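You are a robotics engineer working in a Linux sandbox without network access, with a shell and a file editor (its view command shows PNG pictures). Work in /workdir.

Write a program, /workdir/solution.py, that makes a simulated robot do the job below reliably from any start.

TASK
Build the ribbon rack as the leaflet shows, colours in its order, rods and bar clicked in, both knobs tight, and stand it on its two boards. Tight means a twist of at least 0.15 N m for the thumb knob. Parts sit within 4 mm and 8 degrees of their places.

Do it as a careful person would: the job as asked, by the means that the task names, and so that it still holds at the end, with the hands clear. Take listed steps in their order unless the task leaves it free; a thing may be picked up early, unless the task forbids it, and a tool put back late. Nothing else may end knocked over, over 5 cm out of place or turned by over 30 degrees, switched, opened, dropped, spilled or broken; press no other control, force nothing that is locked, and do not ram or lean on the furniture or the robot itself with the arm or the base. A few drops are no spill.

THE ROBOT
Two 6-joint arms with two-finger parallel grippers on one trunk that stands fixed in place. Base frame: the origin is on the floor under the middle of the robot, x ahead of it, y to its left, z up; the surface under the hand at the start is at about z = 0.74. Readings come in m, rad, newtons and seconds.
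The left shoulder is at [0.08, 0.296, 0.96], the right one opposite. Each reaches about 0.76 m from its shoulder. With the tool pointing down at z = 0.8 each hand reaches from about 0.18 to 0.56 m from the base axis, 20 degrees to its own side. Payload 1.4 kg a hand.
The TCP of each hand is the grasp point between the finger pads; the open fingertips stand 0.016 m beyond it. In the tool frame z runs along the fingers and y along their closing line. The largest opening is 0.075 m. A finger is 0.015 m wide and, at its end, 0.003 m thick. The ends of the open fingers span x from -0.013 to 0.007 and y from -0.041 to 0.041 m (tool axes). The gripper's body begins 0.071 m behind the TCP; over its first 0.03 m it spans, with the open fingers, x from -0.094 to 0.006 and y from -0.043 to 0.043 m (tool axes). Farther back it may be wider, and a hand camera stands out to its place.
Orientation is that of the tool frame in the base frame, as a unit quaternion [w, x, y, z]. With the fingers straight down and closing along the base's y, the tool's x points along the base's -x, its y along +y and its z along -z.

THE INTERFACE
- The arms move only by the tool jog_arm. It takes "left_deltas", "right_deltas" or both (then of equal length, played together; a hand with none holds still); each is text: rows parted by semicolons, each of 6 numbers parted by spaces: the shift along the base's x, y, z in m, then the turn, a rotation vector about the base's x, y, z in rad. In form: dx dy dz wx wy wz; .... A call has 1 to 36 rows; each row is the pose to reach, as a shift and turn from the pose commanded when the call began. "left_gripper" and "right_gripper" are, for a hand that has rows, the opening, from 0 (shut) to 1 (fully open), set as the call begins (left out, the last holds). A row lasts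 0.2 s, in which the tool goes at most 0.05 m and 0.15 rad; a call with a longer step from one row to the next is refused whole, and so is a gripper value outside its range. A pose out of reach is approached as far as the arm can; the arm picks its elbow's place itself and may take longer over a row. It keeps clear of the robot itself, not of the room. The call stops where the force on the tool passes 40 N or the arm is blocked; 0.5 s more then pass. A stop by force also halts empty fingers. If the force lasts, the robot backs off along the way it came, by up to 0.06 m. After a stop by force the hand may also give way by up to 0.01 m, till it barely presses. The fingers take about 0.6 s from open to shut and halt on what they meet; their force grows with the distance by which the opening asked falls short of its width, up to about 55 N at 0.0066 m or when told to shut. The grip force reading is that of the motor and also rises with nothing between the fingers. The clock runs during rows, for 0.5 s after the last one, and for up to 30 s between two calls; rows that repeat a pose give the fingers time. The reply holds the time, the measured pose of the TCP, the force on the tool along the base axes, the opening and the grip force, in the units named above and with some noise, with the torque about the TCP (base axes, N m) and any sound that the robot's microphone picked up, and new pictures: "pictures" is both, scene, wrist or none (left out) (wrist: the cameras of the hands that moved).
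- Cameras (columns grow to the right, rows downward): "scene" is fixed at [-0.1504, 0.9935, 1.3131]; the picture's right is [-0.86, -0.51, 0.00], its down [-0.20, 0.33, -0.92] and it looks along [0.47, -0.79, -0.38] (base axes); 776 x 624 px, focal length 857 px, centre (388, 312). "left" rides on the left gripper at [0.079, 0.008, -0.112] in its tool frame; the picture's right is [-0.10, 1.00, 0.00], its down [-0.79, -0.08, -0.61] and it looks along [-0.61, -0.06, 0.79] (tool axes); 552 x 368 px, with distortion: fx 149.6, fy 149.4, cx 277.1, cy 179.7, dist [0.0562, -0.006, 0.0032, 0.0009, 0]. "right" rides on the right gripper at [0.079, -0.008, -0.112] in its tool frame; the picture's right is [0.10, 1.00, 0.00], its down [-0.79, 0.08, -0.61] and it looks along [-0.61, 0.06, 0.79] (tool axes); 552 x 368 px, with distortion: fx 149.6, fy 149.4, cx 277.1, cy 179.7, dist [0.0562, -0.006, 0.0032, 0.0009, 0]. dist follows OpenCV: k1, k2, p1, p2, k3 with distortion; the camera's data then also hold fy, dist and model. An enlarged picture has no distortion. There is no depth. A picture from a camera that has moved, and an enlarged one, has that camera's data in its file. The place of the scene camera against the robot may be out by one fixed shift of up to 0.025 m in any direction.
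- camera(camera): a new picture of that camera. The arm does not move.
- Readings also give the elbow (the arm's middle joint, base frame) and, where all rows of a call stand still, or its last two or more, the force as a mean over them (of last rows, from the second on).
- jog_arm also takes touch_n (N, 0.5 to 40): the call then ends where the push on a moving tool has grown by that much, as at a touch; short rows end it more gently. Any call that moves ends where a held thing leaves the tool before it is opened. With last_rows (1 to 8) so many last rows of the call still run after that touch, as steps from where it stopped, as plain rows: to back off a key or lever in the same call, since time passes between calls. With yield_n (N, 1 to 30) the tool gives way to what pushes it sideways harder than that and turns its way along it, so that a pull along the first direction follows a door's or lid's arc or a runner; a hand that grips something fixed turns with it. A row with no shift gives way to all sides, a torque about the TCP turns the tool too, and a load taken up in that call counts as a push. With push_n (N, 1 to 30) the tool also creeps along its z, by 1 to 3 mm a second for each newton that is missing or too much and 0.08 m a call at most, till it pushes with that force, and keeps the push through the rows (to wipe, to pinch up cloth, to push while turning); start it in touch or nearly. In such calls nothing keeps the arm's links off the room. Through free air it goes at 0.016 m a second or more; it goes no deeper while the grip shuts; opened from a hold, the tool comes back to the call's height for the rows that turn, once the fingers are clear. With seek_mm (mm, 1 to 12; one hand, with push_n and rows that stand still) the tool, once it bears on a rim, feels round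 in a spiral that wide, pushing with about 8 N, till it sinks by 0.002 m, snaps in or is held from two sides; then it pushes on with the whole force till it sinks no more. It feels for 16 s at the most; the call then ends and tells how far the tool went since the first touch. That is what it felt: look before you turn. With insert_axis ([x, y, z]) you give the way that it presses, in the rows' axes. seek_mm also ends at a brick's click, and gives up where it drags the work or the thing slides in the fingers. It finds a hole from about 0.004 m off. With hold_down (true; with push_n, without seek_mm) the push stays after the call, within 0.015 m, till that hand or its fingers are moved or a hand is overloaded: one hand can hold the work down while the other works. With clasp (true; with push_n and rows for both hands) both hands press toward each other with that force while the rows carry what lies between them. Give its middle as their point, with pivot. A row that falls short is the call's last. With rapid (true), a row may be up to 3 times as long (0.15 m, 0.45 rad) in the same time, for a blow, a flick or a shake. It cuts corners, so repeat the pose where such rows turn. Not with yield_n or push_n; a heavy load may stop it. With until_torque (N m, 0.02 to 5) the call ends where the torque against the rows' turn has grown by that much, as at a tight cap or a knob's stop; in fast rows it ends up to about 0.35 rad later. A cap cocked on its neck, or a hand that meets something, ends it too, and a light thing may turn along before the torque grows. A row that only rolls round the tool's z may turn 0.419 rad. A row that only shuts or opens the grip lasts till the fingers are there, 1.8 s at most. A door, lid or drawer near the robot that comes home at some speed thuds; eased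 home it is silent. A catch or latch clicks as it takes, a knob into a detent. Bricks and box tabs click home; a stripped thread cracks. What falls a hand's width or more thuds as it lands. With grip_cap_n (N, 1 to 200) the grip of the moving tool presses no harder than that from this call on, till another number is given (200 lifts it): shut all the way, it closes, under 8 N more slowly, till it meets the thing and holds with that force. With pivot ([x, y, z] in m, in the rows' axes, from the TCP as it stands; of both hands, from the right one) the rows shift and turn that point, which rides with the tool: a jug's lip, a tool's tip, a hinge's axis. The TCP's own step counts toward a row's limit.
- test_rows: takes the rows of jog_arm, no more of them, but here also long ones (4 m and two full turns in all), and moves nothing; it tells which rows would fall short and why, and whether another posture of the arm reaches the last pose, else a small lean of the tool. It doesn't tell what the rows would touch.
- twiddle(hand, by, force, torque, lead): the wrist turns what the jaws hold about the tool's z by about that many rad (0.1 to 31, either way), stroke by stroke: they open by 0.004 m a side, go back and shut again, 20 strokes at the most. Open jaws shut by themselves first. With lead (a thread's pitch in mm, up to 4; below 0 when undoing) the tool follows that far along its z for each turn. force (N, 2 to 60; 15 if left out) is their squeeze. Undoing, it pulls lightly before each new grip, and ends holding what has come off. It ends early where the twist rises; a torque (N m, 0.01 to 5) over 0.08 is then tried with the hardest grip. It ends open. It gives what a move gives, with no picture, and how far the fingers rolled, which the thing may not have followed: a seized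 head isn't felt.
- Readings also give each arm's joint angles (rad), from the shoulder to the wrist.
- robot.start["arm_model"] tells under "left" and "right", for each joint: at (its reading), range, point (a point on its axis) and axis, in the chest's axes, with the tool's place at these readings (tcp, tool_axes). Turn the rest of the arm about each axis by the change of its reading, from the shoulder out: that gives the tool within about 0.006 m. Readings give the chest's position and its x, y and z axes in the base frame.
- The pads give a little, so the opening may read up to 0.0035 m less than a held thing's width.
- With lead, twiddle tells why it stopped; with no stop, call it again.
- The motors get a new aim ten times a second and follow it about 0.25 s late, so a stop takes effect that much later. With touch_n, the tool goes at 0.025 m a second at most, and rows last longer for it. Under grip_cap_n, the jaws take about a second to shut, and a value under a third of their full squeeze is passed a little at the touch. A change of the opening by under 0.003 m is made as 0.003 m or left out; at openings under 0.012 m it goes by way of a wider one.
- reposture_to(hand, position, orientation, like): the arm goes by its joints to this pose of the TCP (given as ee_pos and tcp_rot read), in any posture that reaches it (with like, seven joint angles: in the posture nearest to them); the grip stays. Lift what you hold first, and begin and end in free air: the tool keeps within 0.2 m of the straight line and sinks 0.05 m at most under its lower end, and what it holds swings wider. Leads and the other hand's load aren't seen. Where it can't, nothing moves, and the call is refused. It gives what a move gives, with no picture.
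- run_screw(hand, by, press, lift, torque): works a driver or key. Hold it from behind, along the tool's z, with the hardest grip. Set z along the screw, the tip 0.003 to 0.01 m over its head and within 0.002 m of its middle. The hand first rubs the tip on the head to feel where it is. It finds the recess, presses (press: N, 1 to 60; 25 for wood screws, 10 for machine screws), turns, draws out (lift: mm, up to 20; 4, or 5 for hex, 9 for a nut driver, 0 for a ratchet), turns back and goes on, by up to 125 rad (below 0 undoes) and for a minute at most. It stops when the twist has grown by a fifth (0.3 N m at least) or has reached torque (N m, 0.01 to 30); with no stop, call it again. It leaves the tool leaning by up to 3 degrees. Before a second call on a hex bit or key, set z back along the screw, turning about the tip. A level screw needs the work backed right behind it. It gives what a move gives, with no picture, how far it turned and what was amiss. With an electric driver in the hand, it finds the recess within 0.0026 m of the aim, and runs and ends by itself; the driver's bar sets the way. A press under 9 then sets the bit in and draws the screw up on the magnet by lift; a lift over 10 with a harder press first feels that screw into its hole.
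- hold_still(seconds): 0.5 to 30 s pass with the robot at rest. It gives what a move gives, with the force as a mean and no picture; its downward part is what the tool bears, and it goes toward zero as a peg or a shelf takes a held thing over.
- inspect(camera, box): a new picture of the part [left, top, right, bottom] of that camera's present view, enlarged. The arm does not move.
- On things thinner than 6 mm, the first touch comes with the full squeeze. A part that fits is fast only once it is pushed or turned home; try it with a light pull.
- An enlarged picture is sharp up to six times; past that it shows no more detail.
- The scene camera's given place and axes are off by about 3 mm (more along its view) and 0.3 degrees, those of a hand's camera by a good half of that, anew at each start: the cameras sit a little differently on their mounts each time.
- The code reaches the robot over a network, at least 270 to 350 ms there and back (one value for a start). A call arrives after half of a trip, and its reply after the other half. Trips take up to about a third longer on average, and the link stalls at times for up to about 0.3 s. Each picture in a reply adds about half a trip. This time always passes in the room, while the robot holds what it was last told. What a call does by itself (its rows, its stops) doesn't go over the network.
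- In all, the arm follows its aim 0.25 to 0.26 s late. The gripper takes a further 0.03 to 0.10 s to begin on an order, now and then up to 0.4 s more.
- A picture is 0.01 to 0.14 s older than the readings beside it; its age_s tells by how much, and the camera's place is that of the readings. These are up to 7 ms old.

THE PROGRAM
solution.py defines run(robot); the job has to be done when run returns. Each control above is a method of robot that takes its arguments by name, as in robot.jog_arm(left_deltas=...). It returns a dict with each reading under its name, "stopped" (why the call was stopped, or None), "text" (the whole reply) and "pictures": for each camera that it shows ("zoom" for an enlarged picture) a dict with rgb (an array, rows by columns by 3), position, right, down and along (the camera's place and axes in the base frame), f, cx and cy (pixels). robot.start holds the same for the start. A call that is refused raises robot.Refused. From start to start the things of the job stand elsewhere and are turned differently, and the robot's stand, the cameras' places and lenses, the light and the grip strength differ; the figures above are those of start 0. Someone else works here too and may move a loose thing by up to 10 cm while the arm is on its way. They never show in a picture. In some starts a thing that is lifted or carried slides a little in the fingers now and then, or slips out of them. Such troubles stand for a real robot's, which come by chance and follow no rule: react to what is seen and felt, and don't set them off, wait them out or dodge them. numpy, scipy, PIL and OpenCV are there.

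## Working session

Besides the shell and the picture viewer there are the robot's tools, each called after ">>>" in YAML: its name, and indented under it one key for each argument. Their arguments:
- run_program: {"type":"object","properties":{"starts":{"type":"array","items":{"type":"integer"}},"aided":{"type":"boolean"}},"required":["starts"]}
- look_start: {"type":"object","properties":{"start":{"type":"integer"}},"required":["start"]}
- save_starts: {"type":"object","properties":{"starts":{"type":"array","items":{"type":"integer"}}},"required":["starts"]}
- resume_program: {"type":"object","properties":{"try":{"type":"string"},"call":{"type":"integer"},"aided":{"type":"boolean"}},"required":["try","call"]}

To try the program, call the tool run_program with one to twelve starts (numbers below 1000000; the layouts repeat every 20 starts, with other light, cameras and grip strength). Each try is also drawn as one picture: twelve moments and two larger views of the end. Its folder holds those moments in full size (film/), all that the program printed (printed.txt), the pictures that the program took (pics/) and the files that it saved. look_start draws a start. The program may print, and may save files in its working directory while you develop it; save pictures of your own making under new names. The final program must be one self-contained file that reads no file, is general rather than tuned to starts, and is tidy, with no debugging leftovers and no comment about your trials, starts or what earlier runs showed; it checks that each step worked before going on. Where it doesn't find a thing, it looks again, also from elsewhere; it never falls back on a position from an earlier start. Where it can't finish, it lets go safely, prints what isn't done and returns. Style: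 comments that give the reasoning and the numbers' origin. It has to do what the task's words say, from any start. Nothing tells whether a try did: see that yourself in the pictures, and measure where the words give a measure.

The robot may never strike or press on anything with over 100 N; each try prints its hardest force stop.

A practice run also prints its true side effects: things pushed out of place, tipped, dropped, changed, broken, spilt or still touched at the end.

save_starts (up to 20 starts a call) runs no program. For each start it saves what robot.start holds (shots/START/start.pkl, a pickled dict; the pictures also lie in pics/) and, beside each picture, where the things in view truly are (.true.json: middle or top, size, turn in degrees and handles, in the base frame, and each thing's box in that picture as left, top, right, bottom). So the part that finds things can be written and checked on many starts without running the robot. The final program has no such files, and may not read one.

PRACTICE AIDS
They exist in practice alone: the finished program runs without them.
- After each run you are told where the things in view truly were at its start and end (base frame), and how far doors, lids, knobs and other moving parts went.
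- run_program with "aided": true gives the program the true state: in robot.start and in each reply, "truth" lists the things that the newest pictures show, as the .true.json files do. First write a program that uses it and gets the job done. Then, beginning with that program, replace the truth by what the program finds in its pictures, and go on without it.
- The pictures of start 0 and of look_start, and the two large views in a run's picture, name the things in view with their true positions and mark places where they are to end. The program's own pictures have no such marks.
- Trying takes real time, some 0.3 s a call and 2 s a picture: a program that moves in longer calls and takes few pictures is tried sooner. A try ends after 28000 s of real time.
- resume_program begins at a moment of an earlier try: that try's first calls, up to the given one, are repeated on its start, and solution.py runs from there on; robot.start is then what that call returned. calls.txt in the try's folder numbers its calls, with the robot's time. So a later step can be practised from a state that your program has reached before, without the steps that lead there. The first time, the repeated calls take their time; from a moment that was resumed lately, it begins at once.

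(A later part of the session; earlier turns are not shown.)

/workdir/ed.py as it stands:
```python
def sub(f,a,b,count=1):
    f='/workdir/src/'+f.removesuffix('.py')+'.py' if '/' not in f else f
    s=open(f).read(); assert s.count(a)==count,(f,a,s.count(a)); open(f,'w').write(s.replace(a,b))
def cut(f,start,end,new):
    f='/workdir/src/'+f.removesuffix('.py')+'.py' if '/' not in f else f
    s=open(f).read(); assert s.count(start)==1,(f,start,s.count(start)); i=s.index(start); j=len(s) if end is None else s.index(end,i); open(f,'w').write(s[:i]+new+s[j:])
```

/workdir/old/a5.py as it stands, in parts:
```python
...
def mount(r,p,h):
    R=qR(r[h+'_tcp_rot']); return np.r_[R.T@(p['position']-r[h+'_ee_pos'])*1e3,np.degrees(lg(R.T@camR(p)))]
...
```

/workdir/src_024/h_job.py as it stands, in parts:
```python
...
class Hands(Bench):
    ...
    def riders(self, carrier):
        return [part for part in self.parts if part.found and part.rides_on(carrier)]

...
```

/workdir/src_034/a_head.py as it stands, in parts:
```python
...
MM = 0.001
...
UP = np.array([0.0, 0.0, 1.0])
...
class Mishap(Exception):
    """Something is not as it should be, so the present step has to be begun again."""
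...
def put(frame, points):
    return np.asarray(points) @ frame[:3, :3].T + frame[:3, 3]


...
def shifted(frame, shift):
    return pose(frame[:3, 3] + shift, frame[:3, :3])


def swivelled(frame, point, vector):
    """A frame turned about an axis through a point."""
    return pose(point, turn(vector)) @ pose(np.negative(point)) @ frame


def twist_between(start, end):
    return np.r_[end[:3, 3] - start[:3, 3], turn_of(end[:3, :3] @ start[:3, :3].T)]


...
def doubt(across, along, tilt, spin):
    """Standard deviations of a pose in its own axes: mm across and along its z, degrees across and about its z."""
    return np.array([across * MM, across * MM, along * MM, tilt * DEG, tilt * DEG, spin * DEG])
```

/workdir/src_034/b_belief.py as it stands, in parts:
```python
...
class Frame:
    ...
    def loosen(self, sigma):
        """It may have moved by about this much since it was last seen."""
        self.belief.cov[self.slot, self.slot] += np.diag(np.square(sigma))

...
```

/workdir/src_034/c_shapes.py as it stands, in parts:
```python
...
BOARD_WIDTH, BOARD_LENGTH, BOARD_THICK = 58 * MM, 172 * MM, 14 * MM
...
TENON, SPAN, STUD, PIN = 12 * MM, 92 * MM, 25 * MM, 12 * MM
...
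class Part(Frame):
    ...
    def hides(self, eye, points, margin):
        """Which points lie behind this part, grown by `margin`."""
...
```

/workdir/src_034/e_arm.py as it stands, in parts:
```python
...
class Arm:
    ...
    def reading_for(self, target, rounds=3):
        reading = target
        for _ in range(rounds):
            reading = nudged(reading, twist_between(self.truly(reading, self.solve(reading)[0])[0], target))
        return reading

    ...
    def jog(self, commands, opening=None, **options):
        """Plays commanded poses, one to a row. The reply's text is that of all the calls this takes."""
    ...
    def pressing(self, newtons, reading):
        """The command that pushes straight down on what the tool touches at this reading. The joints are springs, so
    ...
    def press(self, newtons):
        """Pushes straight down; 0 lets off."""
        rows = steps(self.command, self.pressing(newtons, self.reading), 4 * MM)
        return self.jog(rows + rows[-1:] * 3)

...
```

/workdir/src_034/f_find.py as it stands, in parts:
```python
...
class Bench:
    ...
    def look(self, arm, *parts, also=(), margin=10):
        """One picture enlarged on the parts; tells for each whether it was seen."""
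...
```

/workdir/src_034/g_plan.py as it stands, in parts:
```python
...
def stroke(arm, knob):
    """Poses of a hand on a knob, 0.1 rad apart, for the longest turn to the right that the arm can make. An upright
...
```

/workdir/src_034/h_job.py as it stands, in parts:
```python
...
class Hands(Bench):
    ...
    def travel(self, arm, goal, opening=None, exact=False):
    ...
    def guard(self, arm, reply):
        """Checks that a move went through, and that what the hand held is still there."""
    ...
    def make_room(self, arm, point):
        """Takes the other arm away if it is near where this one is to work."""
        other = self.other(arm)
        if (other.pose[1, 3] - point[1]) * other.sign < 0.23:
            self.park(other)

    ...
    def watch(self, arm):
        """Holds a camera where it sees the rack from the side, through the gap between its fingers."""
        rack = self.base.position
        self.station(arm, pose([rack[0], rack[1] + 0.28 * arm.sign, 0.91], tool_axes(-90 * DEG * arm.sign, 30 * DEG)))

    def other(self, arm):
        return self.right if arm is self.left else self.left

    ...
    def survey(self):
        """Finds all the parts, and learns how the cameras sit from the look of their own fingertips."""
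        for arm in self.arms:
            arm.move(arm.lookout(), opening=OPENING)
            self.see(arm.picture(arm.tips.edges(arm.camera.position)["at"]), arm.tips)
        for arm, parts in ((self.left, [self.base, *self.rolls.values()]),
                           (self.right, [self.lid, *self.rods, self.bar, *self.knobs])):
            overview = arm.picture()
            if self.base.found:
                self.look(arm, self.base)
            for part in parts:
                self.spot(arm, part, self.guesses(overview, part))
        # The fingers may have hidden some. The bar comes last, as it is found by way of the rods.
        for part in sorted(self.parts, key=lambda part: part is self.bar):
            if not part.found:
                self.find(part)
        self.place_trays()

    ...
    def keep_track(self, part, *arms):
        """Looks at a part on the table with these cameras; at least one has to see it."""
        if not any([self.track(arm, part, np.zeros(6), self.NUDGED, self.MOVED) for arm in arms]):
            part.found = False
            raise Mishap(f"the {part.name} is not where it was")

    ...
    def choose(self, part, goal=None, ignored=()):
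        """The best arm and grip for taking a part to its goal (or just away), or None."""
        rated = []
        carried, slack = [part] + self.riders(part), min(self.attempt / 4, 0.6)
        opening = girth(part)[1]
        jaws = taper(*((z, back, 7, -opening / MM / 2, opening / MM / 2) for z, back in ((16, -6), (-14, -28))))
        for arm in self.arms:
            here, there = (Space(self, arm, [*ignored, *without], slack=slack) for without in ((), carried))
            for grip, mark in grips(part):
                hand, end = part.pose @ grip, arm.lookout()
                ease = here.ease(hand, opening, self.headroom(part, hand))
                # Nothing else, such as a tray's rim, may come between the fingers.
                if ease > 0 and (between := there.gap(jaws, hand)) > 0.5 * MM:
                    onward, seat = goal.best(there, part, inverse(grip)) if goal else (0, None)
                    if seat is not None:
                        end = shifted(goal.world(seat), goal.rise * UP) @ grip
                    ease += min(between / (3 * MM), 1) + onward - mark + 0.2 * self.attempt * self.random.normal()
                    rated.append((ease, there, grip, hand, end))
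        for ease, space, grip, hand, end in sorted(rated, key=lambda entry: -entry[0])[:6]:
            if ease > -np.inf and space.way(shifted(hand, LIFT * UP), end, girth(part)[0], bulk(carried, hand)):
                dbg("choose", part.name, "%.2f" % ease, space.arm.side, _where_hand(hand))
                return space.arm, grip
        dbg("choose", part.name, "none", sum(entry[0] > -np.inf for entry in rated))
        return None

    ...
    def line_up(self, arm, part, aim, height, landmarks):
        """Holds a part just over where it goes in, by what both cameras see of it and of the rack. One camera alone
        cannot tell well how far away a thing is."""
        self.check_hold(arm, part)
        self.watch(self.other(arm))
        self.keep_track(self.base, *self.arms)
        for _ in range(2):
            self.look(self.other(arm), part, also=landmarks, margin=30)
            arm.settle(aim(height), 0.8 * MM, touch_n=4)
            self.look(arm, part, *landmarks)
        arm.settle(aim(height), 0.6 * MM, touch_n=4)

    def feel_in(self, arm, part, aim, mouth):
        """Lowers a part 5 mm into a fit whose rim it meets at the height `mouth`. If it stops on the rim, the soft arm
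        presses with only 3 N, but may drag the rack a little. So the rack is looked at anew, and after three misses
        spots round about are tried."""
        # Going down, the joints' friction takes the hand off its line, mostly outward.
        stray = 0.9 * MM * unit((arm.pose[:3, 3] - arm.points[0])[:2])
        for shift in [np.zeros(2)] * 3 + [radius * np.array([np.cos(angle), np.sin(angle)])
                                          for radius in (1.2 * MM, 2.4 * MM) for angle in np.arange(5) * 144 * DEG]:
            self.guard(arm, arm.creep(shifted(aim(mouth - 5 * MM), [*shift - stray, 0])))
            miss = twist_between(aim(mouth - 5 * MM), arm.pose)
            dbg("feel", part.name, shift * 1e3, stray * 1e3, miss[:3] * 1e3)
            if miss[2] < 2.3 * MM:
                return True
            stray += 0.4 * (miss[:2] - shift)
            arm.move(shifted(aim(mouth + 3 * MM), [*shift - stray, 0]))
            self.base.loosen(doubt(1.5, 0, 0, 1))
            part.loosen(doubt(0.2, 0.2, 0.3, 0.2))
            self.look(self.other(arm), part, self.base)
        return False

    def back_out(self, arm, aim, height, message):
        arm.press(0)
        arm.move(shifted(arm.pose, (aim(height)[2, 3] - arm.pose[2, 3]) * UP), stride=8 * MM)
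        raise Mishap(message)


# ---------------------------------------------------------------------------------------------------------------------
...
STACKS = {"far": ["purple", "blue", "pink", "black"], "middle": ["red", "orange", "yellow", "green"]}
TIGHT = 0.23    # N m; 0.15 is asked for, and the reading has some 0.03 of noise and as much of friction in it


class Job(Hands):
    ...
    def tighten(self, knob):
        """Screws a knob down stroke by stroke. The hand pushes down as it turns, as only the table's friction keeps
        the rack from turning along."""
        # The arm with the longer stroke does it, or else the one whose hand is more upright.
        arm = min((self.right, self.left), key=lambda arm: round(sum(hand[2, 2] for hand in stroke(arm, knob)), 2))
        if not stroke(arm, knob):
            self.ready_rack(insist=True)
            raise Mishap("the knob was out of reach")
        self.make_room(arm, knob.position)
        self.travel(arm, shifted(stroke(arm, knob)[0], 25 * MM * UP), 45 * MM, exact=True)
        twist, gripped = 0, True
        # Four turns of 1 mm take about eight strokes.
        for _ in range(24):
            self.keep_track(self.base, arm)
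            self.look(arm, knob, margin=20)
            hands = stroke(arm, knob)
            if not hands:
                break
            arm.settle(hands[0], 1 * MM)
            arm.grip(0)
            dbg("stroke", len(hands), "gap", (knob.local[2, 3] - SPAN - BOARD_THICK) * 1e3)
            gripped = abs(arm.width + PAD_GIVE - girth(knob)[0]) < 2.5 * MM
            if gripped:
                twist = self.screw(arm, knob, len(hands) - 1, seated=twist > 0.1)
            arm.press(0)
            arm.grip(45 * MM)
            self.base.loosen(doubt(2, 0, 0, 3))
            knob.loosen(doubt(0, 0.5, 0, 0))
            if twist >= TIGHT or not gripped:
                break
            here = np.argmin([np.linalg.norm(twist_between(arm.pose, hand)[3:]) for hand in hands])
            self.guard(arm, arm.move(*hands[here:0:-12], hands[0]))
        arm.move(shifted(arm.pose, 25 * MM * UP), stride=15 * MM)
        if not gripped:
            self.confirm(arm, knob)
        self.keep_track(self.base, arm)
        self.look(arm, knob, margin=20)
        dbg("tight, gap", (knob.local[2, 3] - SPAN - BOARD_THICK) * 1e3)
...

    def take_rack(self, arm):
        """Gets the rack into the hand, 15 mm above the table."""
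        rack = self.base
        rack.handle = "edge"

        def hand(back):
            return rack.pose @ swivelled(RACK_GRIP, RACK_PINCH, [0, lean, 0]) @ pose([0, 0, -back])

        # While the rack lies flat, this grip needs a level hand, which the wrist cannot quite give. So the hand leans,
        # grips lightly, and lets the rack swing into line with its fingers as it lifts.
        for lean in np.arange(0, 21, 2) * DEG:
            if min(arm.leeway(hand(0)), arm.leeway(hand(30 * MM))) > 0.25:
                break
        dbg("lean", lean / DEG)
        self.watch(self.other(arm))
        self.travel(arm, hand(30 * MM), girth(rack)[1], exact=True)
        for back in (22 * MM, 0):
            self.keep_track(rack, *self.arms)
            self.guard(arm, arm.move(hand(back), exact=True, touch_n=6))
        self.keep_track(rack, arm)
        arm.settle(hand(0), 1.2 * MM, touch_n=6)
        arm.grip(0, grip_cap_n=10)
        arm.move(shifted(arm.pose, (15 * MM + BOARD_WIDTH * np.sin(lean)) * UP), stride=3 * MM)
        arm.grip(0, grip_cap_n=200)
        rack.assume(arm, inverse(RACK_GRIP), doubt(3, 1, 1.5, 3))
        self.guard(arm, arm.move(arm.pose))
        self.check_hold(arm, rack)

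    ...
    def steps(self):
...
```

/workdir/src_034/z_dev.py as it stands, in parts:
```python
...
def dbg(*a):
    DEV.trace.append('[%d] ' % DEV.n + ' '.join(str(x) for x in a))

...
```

>>> resume_program:
  try: "033_start54"
  call: 402
  aided: true

```text
start 54: the program ran to its end; ended at 1365 s after 197 calls; force stops 0; side effects: none; picture: runs/037_start54/film.png
truly, at the start (base frame, m): rack end board middle [0.343, 0.007, 0.747], turned -67.0 degrees; closing board middle [0.307, -0.209, 0.751], turned -88.0 degrees; ribbon roll middle [0.311, 0.169, 0.753], turned -90.0 degrees; ribbon roll middle [0.475, 0.252, 0.755], turned -90.0 degrees; ribbon roll middle [0.229, 0.253, 0.756], turned -90.0 degrees; ribbon roll middle [0.393, 0.168, 0.757], turned -90.0 degrees; ribbon roll middle [0.311, 0.253, 0.757], turned -90.0 degrees; ribbon roll middle [0.229, 0.169, 0.756], turned -90.0 degrees; ribbon roll middle [0.393, 0.252, 0.755], turned -90.0 degrees; ribbon roll middle [0.475, 0.168, 0.753], turned -90.0 degrees; reel rod middle [0.454, -0.242, 0.81], turned -88.0 degrees; thumb knob middle [0.289, -0.419, 0.747], turned -146.0 degrees; reel rod middle [0.455, -0.297, 0.81], turned -88.0 degrees; thumb knob middle [0.514, -0.342, 0.747], turned -72.0 degrees; guide bar middle [0.452, -0.187, 0.804], turned -88.0 degrees; reel tray middle [0.352, 0.211, 0.745], turned -90.0 degrees
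truly, at the end (base frame, m): rack end board middle [0.356, 0.038, 0.747], turned -151.0 degrees; closing board middle [0.356, 0.039, 0.853], turned -151.0 degrees; ribbon roll middle [0.35, 0.053, 0.763], turned -151.0 degrees; ribbon roll middle [0.351, 0.053, 0.783], turned 165.0 degrees; ribbon roll middle [0.351, 0.053, 0.806], turned 60.0 degrees; ribbon roll middle [0.35, 0.053, 0.831], turned 179.0 degrees; ribbon roll middle [0.383, -0.005, 0.767], turned -135.0 degrees; ribbon roll middle [0.383, -0.004, 0.792], turned -60.0 degrees; ribbon roll middle [0.383, -0.004, 0.815], turned -179.0 degrees; ribbon roll middle [0.383, -0.004, 0.835], turned 165.0 degrees; reel rod middle [0.351, 0.054, 0.807], turned -88.0 degrees; thumb knob middle [0.383, -0.004, 0.867], turned -171.0 degrees; reel rod middle [0.383, -0.004, 0.806], turned -50.0 degrees; thumb knob middle [0.514, -0.342, 0.747], turned -72.0 degrees; guide bar middle [0.326, 0.099, 0.8], turned -74.0 degrees; reel tray middle [0.352, 0.213, 0.745], turned -90.0 degrees
3 knob -85.0 lid -94.0 rod 7.0 rel 9 z 875.3 T [ 0.13 -0.09  0.23] F 27
   step hand 107 knob -90.0 lid -97.0 rod 4.0 rel 7 z 875.4 T [ 0.07 -0.17  0.21] F 27
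   step hand 101 knob -96.0 lid -102.0 rod -1.0 rel 6 z 874.6 T [ 0.05 -0.05  0.15] F 28
   step hand 96 knob -101.0 lid -104.0 rod -2.0 rel 3 z 874.4 T [ 0.13 -0.19  0.26] F 28
   step hand 89 knob -107.0 lid -109.0 rod -8.0 rel 2 z 874.2 T [ 0.03 -0.06  0.19] F 26
   step hand 84 knob -112.0 lid -111.0 rod -10.0 rel 359 z 873.8 T [-0.03 -0.11  0.18] F 27
   step hand 78 knob -118.0 lid -115.0 rod -14.0 rel 357 z 873.5 T [-0.12 -0.06  0.2 ] F 27
   step hand 73 knob -123.0 lid -118.0 rod -17.0 rel 355 z 873.2 T [-0.2   0.02  0.29] F 28
   step hand 67 knob -129.0 lid -123.0 rod -22.0 rel 354 z 873.1 T [-0.22  0.02  0.24] F 27
While far: the teal board is not where it was.
stopped hand -128 knob -134.0 lid -127.0 rod -26.0 rel 353 z 885.9 T [-0.14  0.11 -0.04] F 2
pressed hand -127 knob -134.0 lid -128.0 rod -26.0 rel 354 z 875.7 T [-0.05  0.1   0.08] F 27
   step hand -133 knob -139.0 lid -128.0 rod -26.0 rel 349 z 875.7 T [-0.07  0.18  0.31] F 28
   step hand -139 knob -139.0 lid -128.0 rod -26.0 rel 349 z 875.0 T [-0.12  0.12  0.23] F 26
PROBE 22
stopped hand -124 knob -140.0 lid -128.0 rod -27.0 rel 348 z 883.7 T [ 0.18 -0.06  0.04] F 10
pressed hand -124 knob -140.0 lid -128.0 rod -27.0 rel 348 z 882.0 T [0.11 0.   0.08] F 21
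   step hand -128 knob -144.0 lid -132.0 rod -31.0 rel 348 z 881.8 T [ 0.19 -0.13  0.15] F 21
   step hand -133 knob -149.0 lid -136.0 rod -35.0 rel 347 z 882.1 T [-0.02  0.17  0.2 ] F 20
   step hand -139 knob -155.0 lid -140.0 rod -39.0 rel 345 z 882.0 T [ 0.04 -0.02  0.28] F 21
   step hand -144 knob -160.0 lid -145.0 rod -44.0 rel 345 z 882.0 T [-0.02  0.13  0.28] F 20
   step hand -150 knob -166.0 lid -150.0 rod -49.0 rel 344 z 881.9 T [-0.02  0.09  0.24] F 20
   step hand -155 knob -171.0 lid -151.0 rod -50.0 rel 340 z 881.8 T [-0.03  0.07  0.35] F 21
Traceback (most recent call last):
  File "solution.py", line 2159, in run
    _run(_Robot(robot))
    ~~~~^^^^^^^^^^^^^^^
  File "solution.py", line 2064, in run
    probe(job, knob, job.right, 22)
    ~~~~~^^^^^^^^^^^^^^^^^^^^^^^^^^
  File "solution.py", line 2055, in probe
    self.keep_track(self.base, arm)
    ~~~~~~~~~~~~~~~^^^^^^^^^^^^^^^^
  File "solution.py", line 1513, in keep_track
    raise Mishap(f"the {part.name} is not where it was")
sol.Mishap: the teal board is not where it was

calls 599 pics 75 cpu 11
```

```bash
cd /workdir; head -40 runs/037_start54/printed.txt
```

```text
far
stopped hand 168 knob -53.0 lid -94.0 rod 7.0 rel 41 z 886.4 T [0.09 0.06 0.05] F 1
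pressed hand 168 knob -53.0 lid -94.0 rod 7.0 rel 41 z 880.8 T [0.12 0.01 0.03] F 28
   step hand 163 knob -58.0 lid -94.0 rod 7.0 rel 36 z 880.5 T [0.07 0.09 0.07] F 28
   step hand 158 knob -63.0 lid -94.0 rod 7.0 rel 31 z 880.3 T [0.03 0.05 0.11] F 30
   step hand 152 knob -69.0 lid -94.0 rod 7.0 rel 25 z 880.5 T [0.14 0.01 0.14] F 29
   step hand 147 knob -74.0 lid -94.0 rod 7.0 rel 20 z 880.5 T [0.13 0.08 0.19] F 29
   step hand 141 knob -79.0 lid -94.0 rod 7.0 rel 15 z 880.4 T [0.08 0.1  0.21] F 28
   step hand 136 knob -80.0 lid -94.0 rod 7.0 rel 14 z 879.6 T [0.12 0.   0.19] F 29
   step hand 129 knob -81.0 lid -94.0 rod 7.0 rel 13 z 878.1 T [0.09 0.07 0.13] F 28
   step hand 122 knob -81.0 lid -94.0 rod 7.0 rel 13 z 876.6 T [ 0.14  0.09 -0.08] F 27
   step hand 118 knob -81.0 lid -94.0 rod 7.0 rel 13 z 875.5 T [ 0.1  -0.05  0.14] F 27
   step hand 113 knob -85.0 lid -94.0 rod 7.0 rel 9 z 875.3 T [ 0.13 -0.09  0.23] F 27
   step hand 107 knob -90.0 lid -97.0 rod 4.0 rel 7 z 875.4 T [ 0.07 -0.17  0.21] F 27
   step hand 101 knob -96.0 lid -102.0 rod -1.0 rel 6 z 874.6 T [ 0.05 -0.05  0.15] F 28
   step hand 96 knob -101.0 lid -104.0 rod -2.0 rel 3 z 874.4 T [ 0.13 -0.19  0.26] F 28
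   step hand 89 knob -107.0 lid -109.0 rod -8.0 rel 2 z 874.2 T [ 0.03 -0.06  0.19] F 26
   step hand 84 knob -112.0 lid -111.0 rod -10.0 rel 359 z 873.8 T [-0.03 -0.11  0.18] F 27
   step hand 78 knob -118.0 lid -115.0 rod -14.0 rel 357 z 873.5 T [-0.12 -0.06  0.2 ] F 27
   step hand 73 knob -123.0 lid -118.0 rod -17.0 rel 355 z 873.2 T [-0.2   0.02  0.29] F 28
   step hand 67 knob -129.0 lid -123.0 rod -22.0 rel 354 z 873.1 T [-0.22  0.02  0.24] F 27
While far: the teal board is not where it was.
stopped hand -128 knob -134.0 lid -127.0 rod -26.0 rel 353 z 885.9 T [-0.14  0.11 -0.04] F 2
pressed hand -127 knob -134.0 lid -128.0 rod -26.0 rel 354 z 875.7 T [-0.05  0.1   0.08] F 27
   step hand -133 knob -139.0 lid -128.0 rod -26.0 rel 349 z 875.7 T [-0.07  0.18  0.31] F 28
   step hand -139 knob -139.0 lid -128.0 rod -26.0 rel 349 z 875.0 T [-0.12  0.12  0.23] F 26
PROBE 22
stopped hand -124 knob -140.0 lid -128.0 rod -27.0 rel 348 z 883.7 T [ 0.18 -0.06  0.04] F 10
pressed hand -124 knob -140.0 lid -128.0 rod -27.0 rel 348 z 882.0 T [0.11 0.   0.08] F 21
   step hand -128 knob -144.0 lid -132.0 rod -31.0 rel 348 z 881.8 T [ 0.19 -0.13  0.15] F 21
   step hand -133 knob -149.0 lid -136.0 rod -35.0 rel 347 z 882.1 T [-0.02  0.17  0.2 ] F 20
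   step hand -139 knob -155.0 lid -140.0 rod -39.0 rel 345 z 882.0 T [ 0.04 -0.02  0.28] F 21
   step hand -144 knob -160.0 lid -145.0 rod -44.0 rel 345 z 882.0 T [-0.02  0.13  0.28] F 20
   step hand -150 knob -166.0 lid -150.0 rod -49.0 rel 344 z 881.9 T [-0.02  0.09  0.24] F 20
   step hand -155 knob -171.0 lid -151.0 rod -50.0 rel 340 z 881.8 T [-0.03  0.07  0.35] F 21
Traceback (most recent call last):
  File "solution.py", line 2159, in run
    _run(_Robot(robot))
    ~~~~^^^^^^^^^^^^^^^
  File "solution.py", line 2064, in run
```

```bash
cd /workdir && cat > w/e2.py <<'E'
import sys; sys.path.insert(0,'/workdir')
from ed import *
sub('h_job','''TIGHT = 0.23    # N m; 0.15 is asked for, and the reading has some 0.03 of noise and as much of friction in it
''','''

def tight(twists):
    """Whether these readings show a knob tight. 0.15 N m is asked for, and the wrist's friction adds some 0.02. A
    reading scatters by 0.03 and drops whenever the rack or the fingers slip, so the three highest count."""
    return sum(twist >= 0.2 for twist in twists) >= 3
''')
sub('h_job','''        self.make_room(arm, knob.position)
        self.travel(arm, shifted(stroke(arm, knob)[0], 25 * MM * UP), 45 * MM, exact=True)
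        twist, gripped = 0, True
''','''        self.watch(self.other(arm))
        self.travel(arm, shifted(stroke(arm, knob)[0], 25 * MM * UP), 45 * MM, exact=True)
        twists, gripped = [0], True
''')
sub('h_job','''                twist = self.screw(arm, knob, len(hands) - 1, seated=twist > 0.1)
''','''                twists += self.screw(arm, knob, len(hands) - 1, twists)
''')
sub('h_job','''            if twist >= TIGHT or not gripped:
''','''            if tight(twists) or not gripped:
''')
cut('h_job','''        self.keep_track(self.base, arm)
        self.look(arm, knob, margin=20)
        dbg("tight, gap"''','''    def take_rack''','''        self.keep_track(self.base, *self.arms)
        self.look(arm, knob, margin=20)
        dbg("top gap", (knob.local[2, 3] - SPAN - BOARD_THICK) * 1e3)
        # The knob's height shows best from the side.
        knob.loosen(doubt(0, 2, 0, 0))
        self.look(self.other(arm), knob, margin=20)
        dbg("tight, gap", (knob.local[2, 3] - SPAN - BOARD_THICK) * 1e3)
        if not tight(twists) or knob.local[2, 3] > SPAN + BOARD_THICK + 1.5 * MM:
            raise Mishap("the knob is not down and tight")

    def screw(self, arm, knob, count, earlier):
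        """Turns a gripped knob by up to `count` tenths of a radian: quickly until it seats, and then bit by bit under
        a harder push until it is tight. Gives the twists felt, which follow the `earlier` ones."""
        arm.press(10)
        start, twists = arm.pose, []
        path = [arm.reading_for(swivelled(start, knob.position, -step / 10 * UP)) for step in range(count + 1)]
        if max(earlier[-3:]) < 0.1:
            rows = [arm.pressing(10, reading) for reading in path[1:35]]
            if not arm.jog(rows + rows[-1:] * 2, until_torque=0.12)["stopped"]:
                return twists
        here = np.argmin([np.linalg.norm(twist_between(arm.reading, reading)[3:]) for reading in path])
        # Under 30 N the rack turns along only above 0.2 N m; under more the pads would slide off the knob.
        self.guard(arm, arm.press(30))
        for reading in path[here + 1:]:
            rows = steps(arm.command, arm.pressing(30, reading), 30 * MM)
            self.guard(arm, arm.jog(rows + rows[-1:] * 3))
            twists.append(arm.torque[2])
            dbg("twist", arm.torque, arm.force)
            if tight(earlier + twists):
                break
        return twists

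''')
sub('h_job','''        for arm in self.arms:
            here, there =''','''        rack = [rider for rider in self.riders(self.base) if rider not in carried]
        for arm in self.arms:
            here, there =''')
sub('h_job','''                    ease += min(between / (3 * MM), 1) + onward - mark''','''                    # Where the rack stands between the camera and the fingers, the grip could not be checked.
                    eye = put(hand, arm.mount[:3, 3])
                    mark += 3 * any(rider.hides(eye, hand[None, :3, 3], 5 * MM)[0] for rider in rack)
                    ease += min(between / (3 * MM), 1) + onward - mark''')
E
python w/e2.py && python build.py dev && grep -n "TIGHT" src/*.py; awk 'length>120' src/[a-h]*.py; sed -n '/^STACKS/,/^class Job/p' src/h_job.py; cat w/pl.py | head -60
```

```text
2126 lines
STACKS = {"far": ["purple", "blue", "pink", "black"], "middle": ["red", "orange", "yellow", "green"]}


def tight(twists):
    """Whether these readings show a knob tight. 0.15 N m is asked for, and the wrist's friction adds some 0.02. A
    reading scatters by 0.03 and drops whenever the rack or the fingers slip, so the three highest count."""
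    return sum(twist >= 0.2 for twist in twists) >= 3


class Job(Hands):
from mock import *
import time
for n in map(int,sys.argv[2:]):
    b=stand_in(n); t=time.time(); out=[]
    for name,step in b.steps():
        k=len(S.DEV.trace)
        try: step()
        except (Mishap,Trouble) as e: out.append('FAIL %s: %s'%(name,e)); break
        tr=S.DEV.trace[k:]; ch=[l for l in tr if 'choose' in l]
        if sys.argv[1]=='v': print(name,*tr[:6],sep='\n   ')
        if ch: out.append(ch[-1].split('yaw')[0].split('[')[1].split()[-1][0]+ch[-1].split()[-1]+('*%d'%len(ch) if len(ch)>1 else '')+('!' if any('LEEWAY' in l for l in tr) else ''))
    print(n,'%.0fs'%(time.time()-t),(b.base.position[:2]*1e3).round(),*out,flush=True)
```

```bash
cd /workdir/w && (timeout 200 python pl.py q 0 & timeout 200 python pl.py q 15 & timeout 200 python pl.py q 8 & wait) 2>&1 | tail -8 | cut -c1-250
```

```text
    try: step()
         ~~~~^^
  File "/workdir/solution.py", line 1849, in fasten
    self.tighten(knob)
    ~~~~~~~~~~~~^^^^^^
  File "/workdir/solution.py", line 1887, in tighten
    twists += self.screw(arm, knob, len(hands) - 1, twists)
TypeError: 'float' object is not iterable
```

```bash
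cd /workdir/w && grep -n "screw" mock.py; sed -i -E '/screw/ s/: *0\.[0-9]+/: [0.3] * 3/; /screw/ s/return 0\.[0-9]+/return [0.3] * 3/' mock.py; grep -n "screw" mock.py; (timeout 200 python pl.py q 0 & timeout 200 python pl.py q 15 & timeout 200 python pl.py q 8 & wait) 2>&1 | tail -8 | cut -c1-250
```

```text
36:    b.survey=b.place_trays; Job.screw=lambda j,arm,knob,*a,**k:(setattr(knob,'local',pose((SPAN+BOARD_THICK)*UP)),0.3)[1]
36:    b.survey=b.place_trays; Job.screw=lambda j,arm,knob,*a,**k:(setattr(knob,'local',pose((SPAN+BOARD_THICK)*UP)),0.3)[1]
    try: step()
         ~~~~^^
  File "/workdir/solution.py", line 1849, in fasten
    self.tighten(knob)
    ~~~~~~~~~~~~^^^^^^
  File "/workdir/solution.py", line 1887, in tighten
    twists += self.screw(arm, knob, len(hands) - 1, twists)
TypeError: 'float' object is not iterable
```

```bash
cd /workdir/w && sed -i 's/\*UP)),0\.3)\[1\]/*UP)),[0.3]*3)[1]/' mock.py; (timeout 200 python pl.py q 0 & timeout 200 python pl.py q 15 & timeout 200 python pl.py q 8 & wait) 2>&1 | tail -8 | cut -c1-250; cd ..; cp -r src src_038
```

```text
8 27s [320.  85.] l0 r22 r32 r32 l18 l18 r28 l18 l18 l8 l18 l8 r10 r12 r0
0 27s [320.  70.] l-10 r22 r32 r32 l18 l18 r28 l18 l18 l18 l18 l18 r10 r12 r0
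15 28s [320.  70.] r-10*7 r22 r32 r32 l18 l18 r28 l28 l18 l18 l28 l18 r10 r12 r0
```

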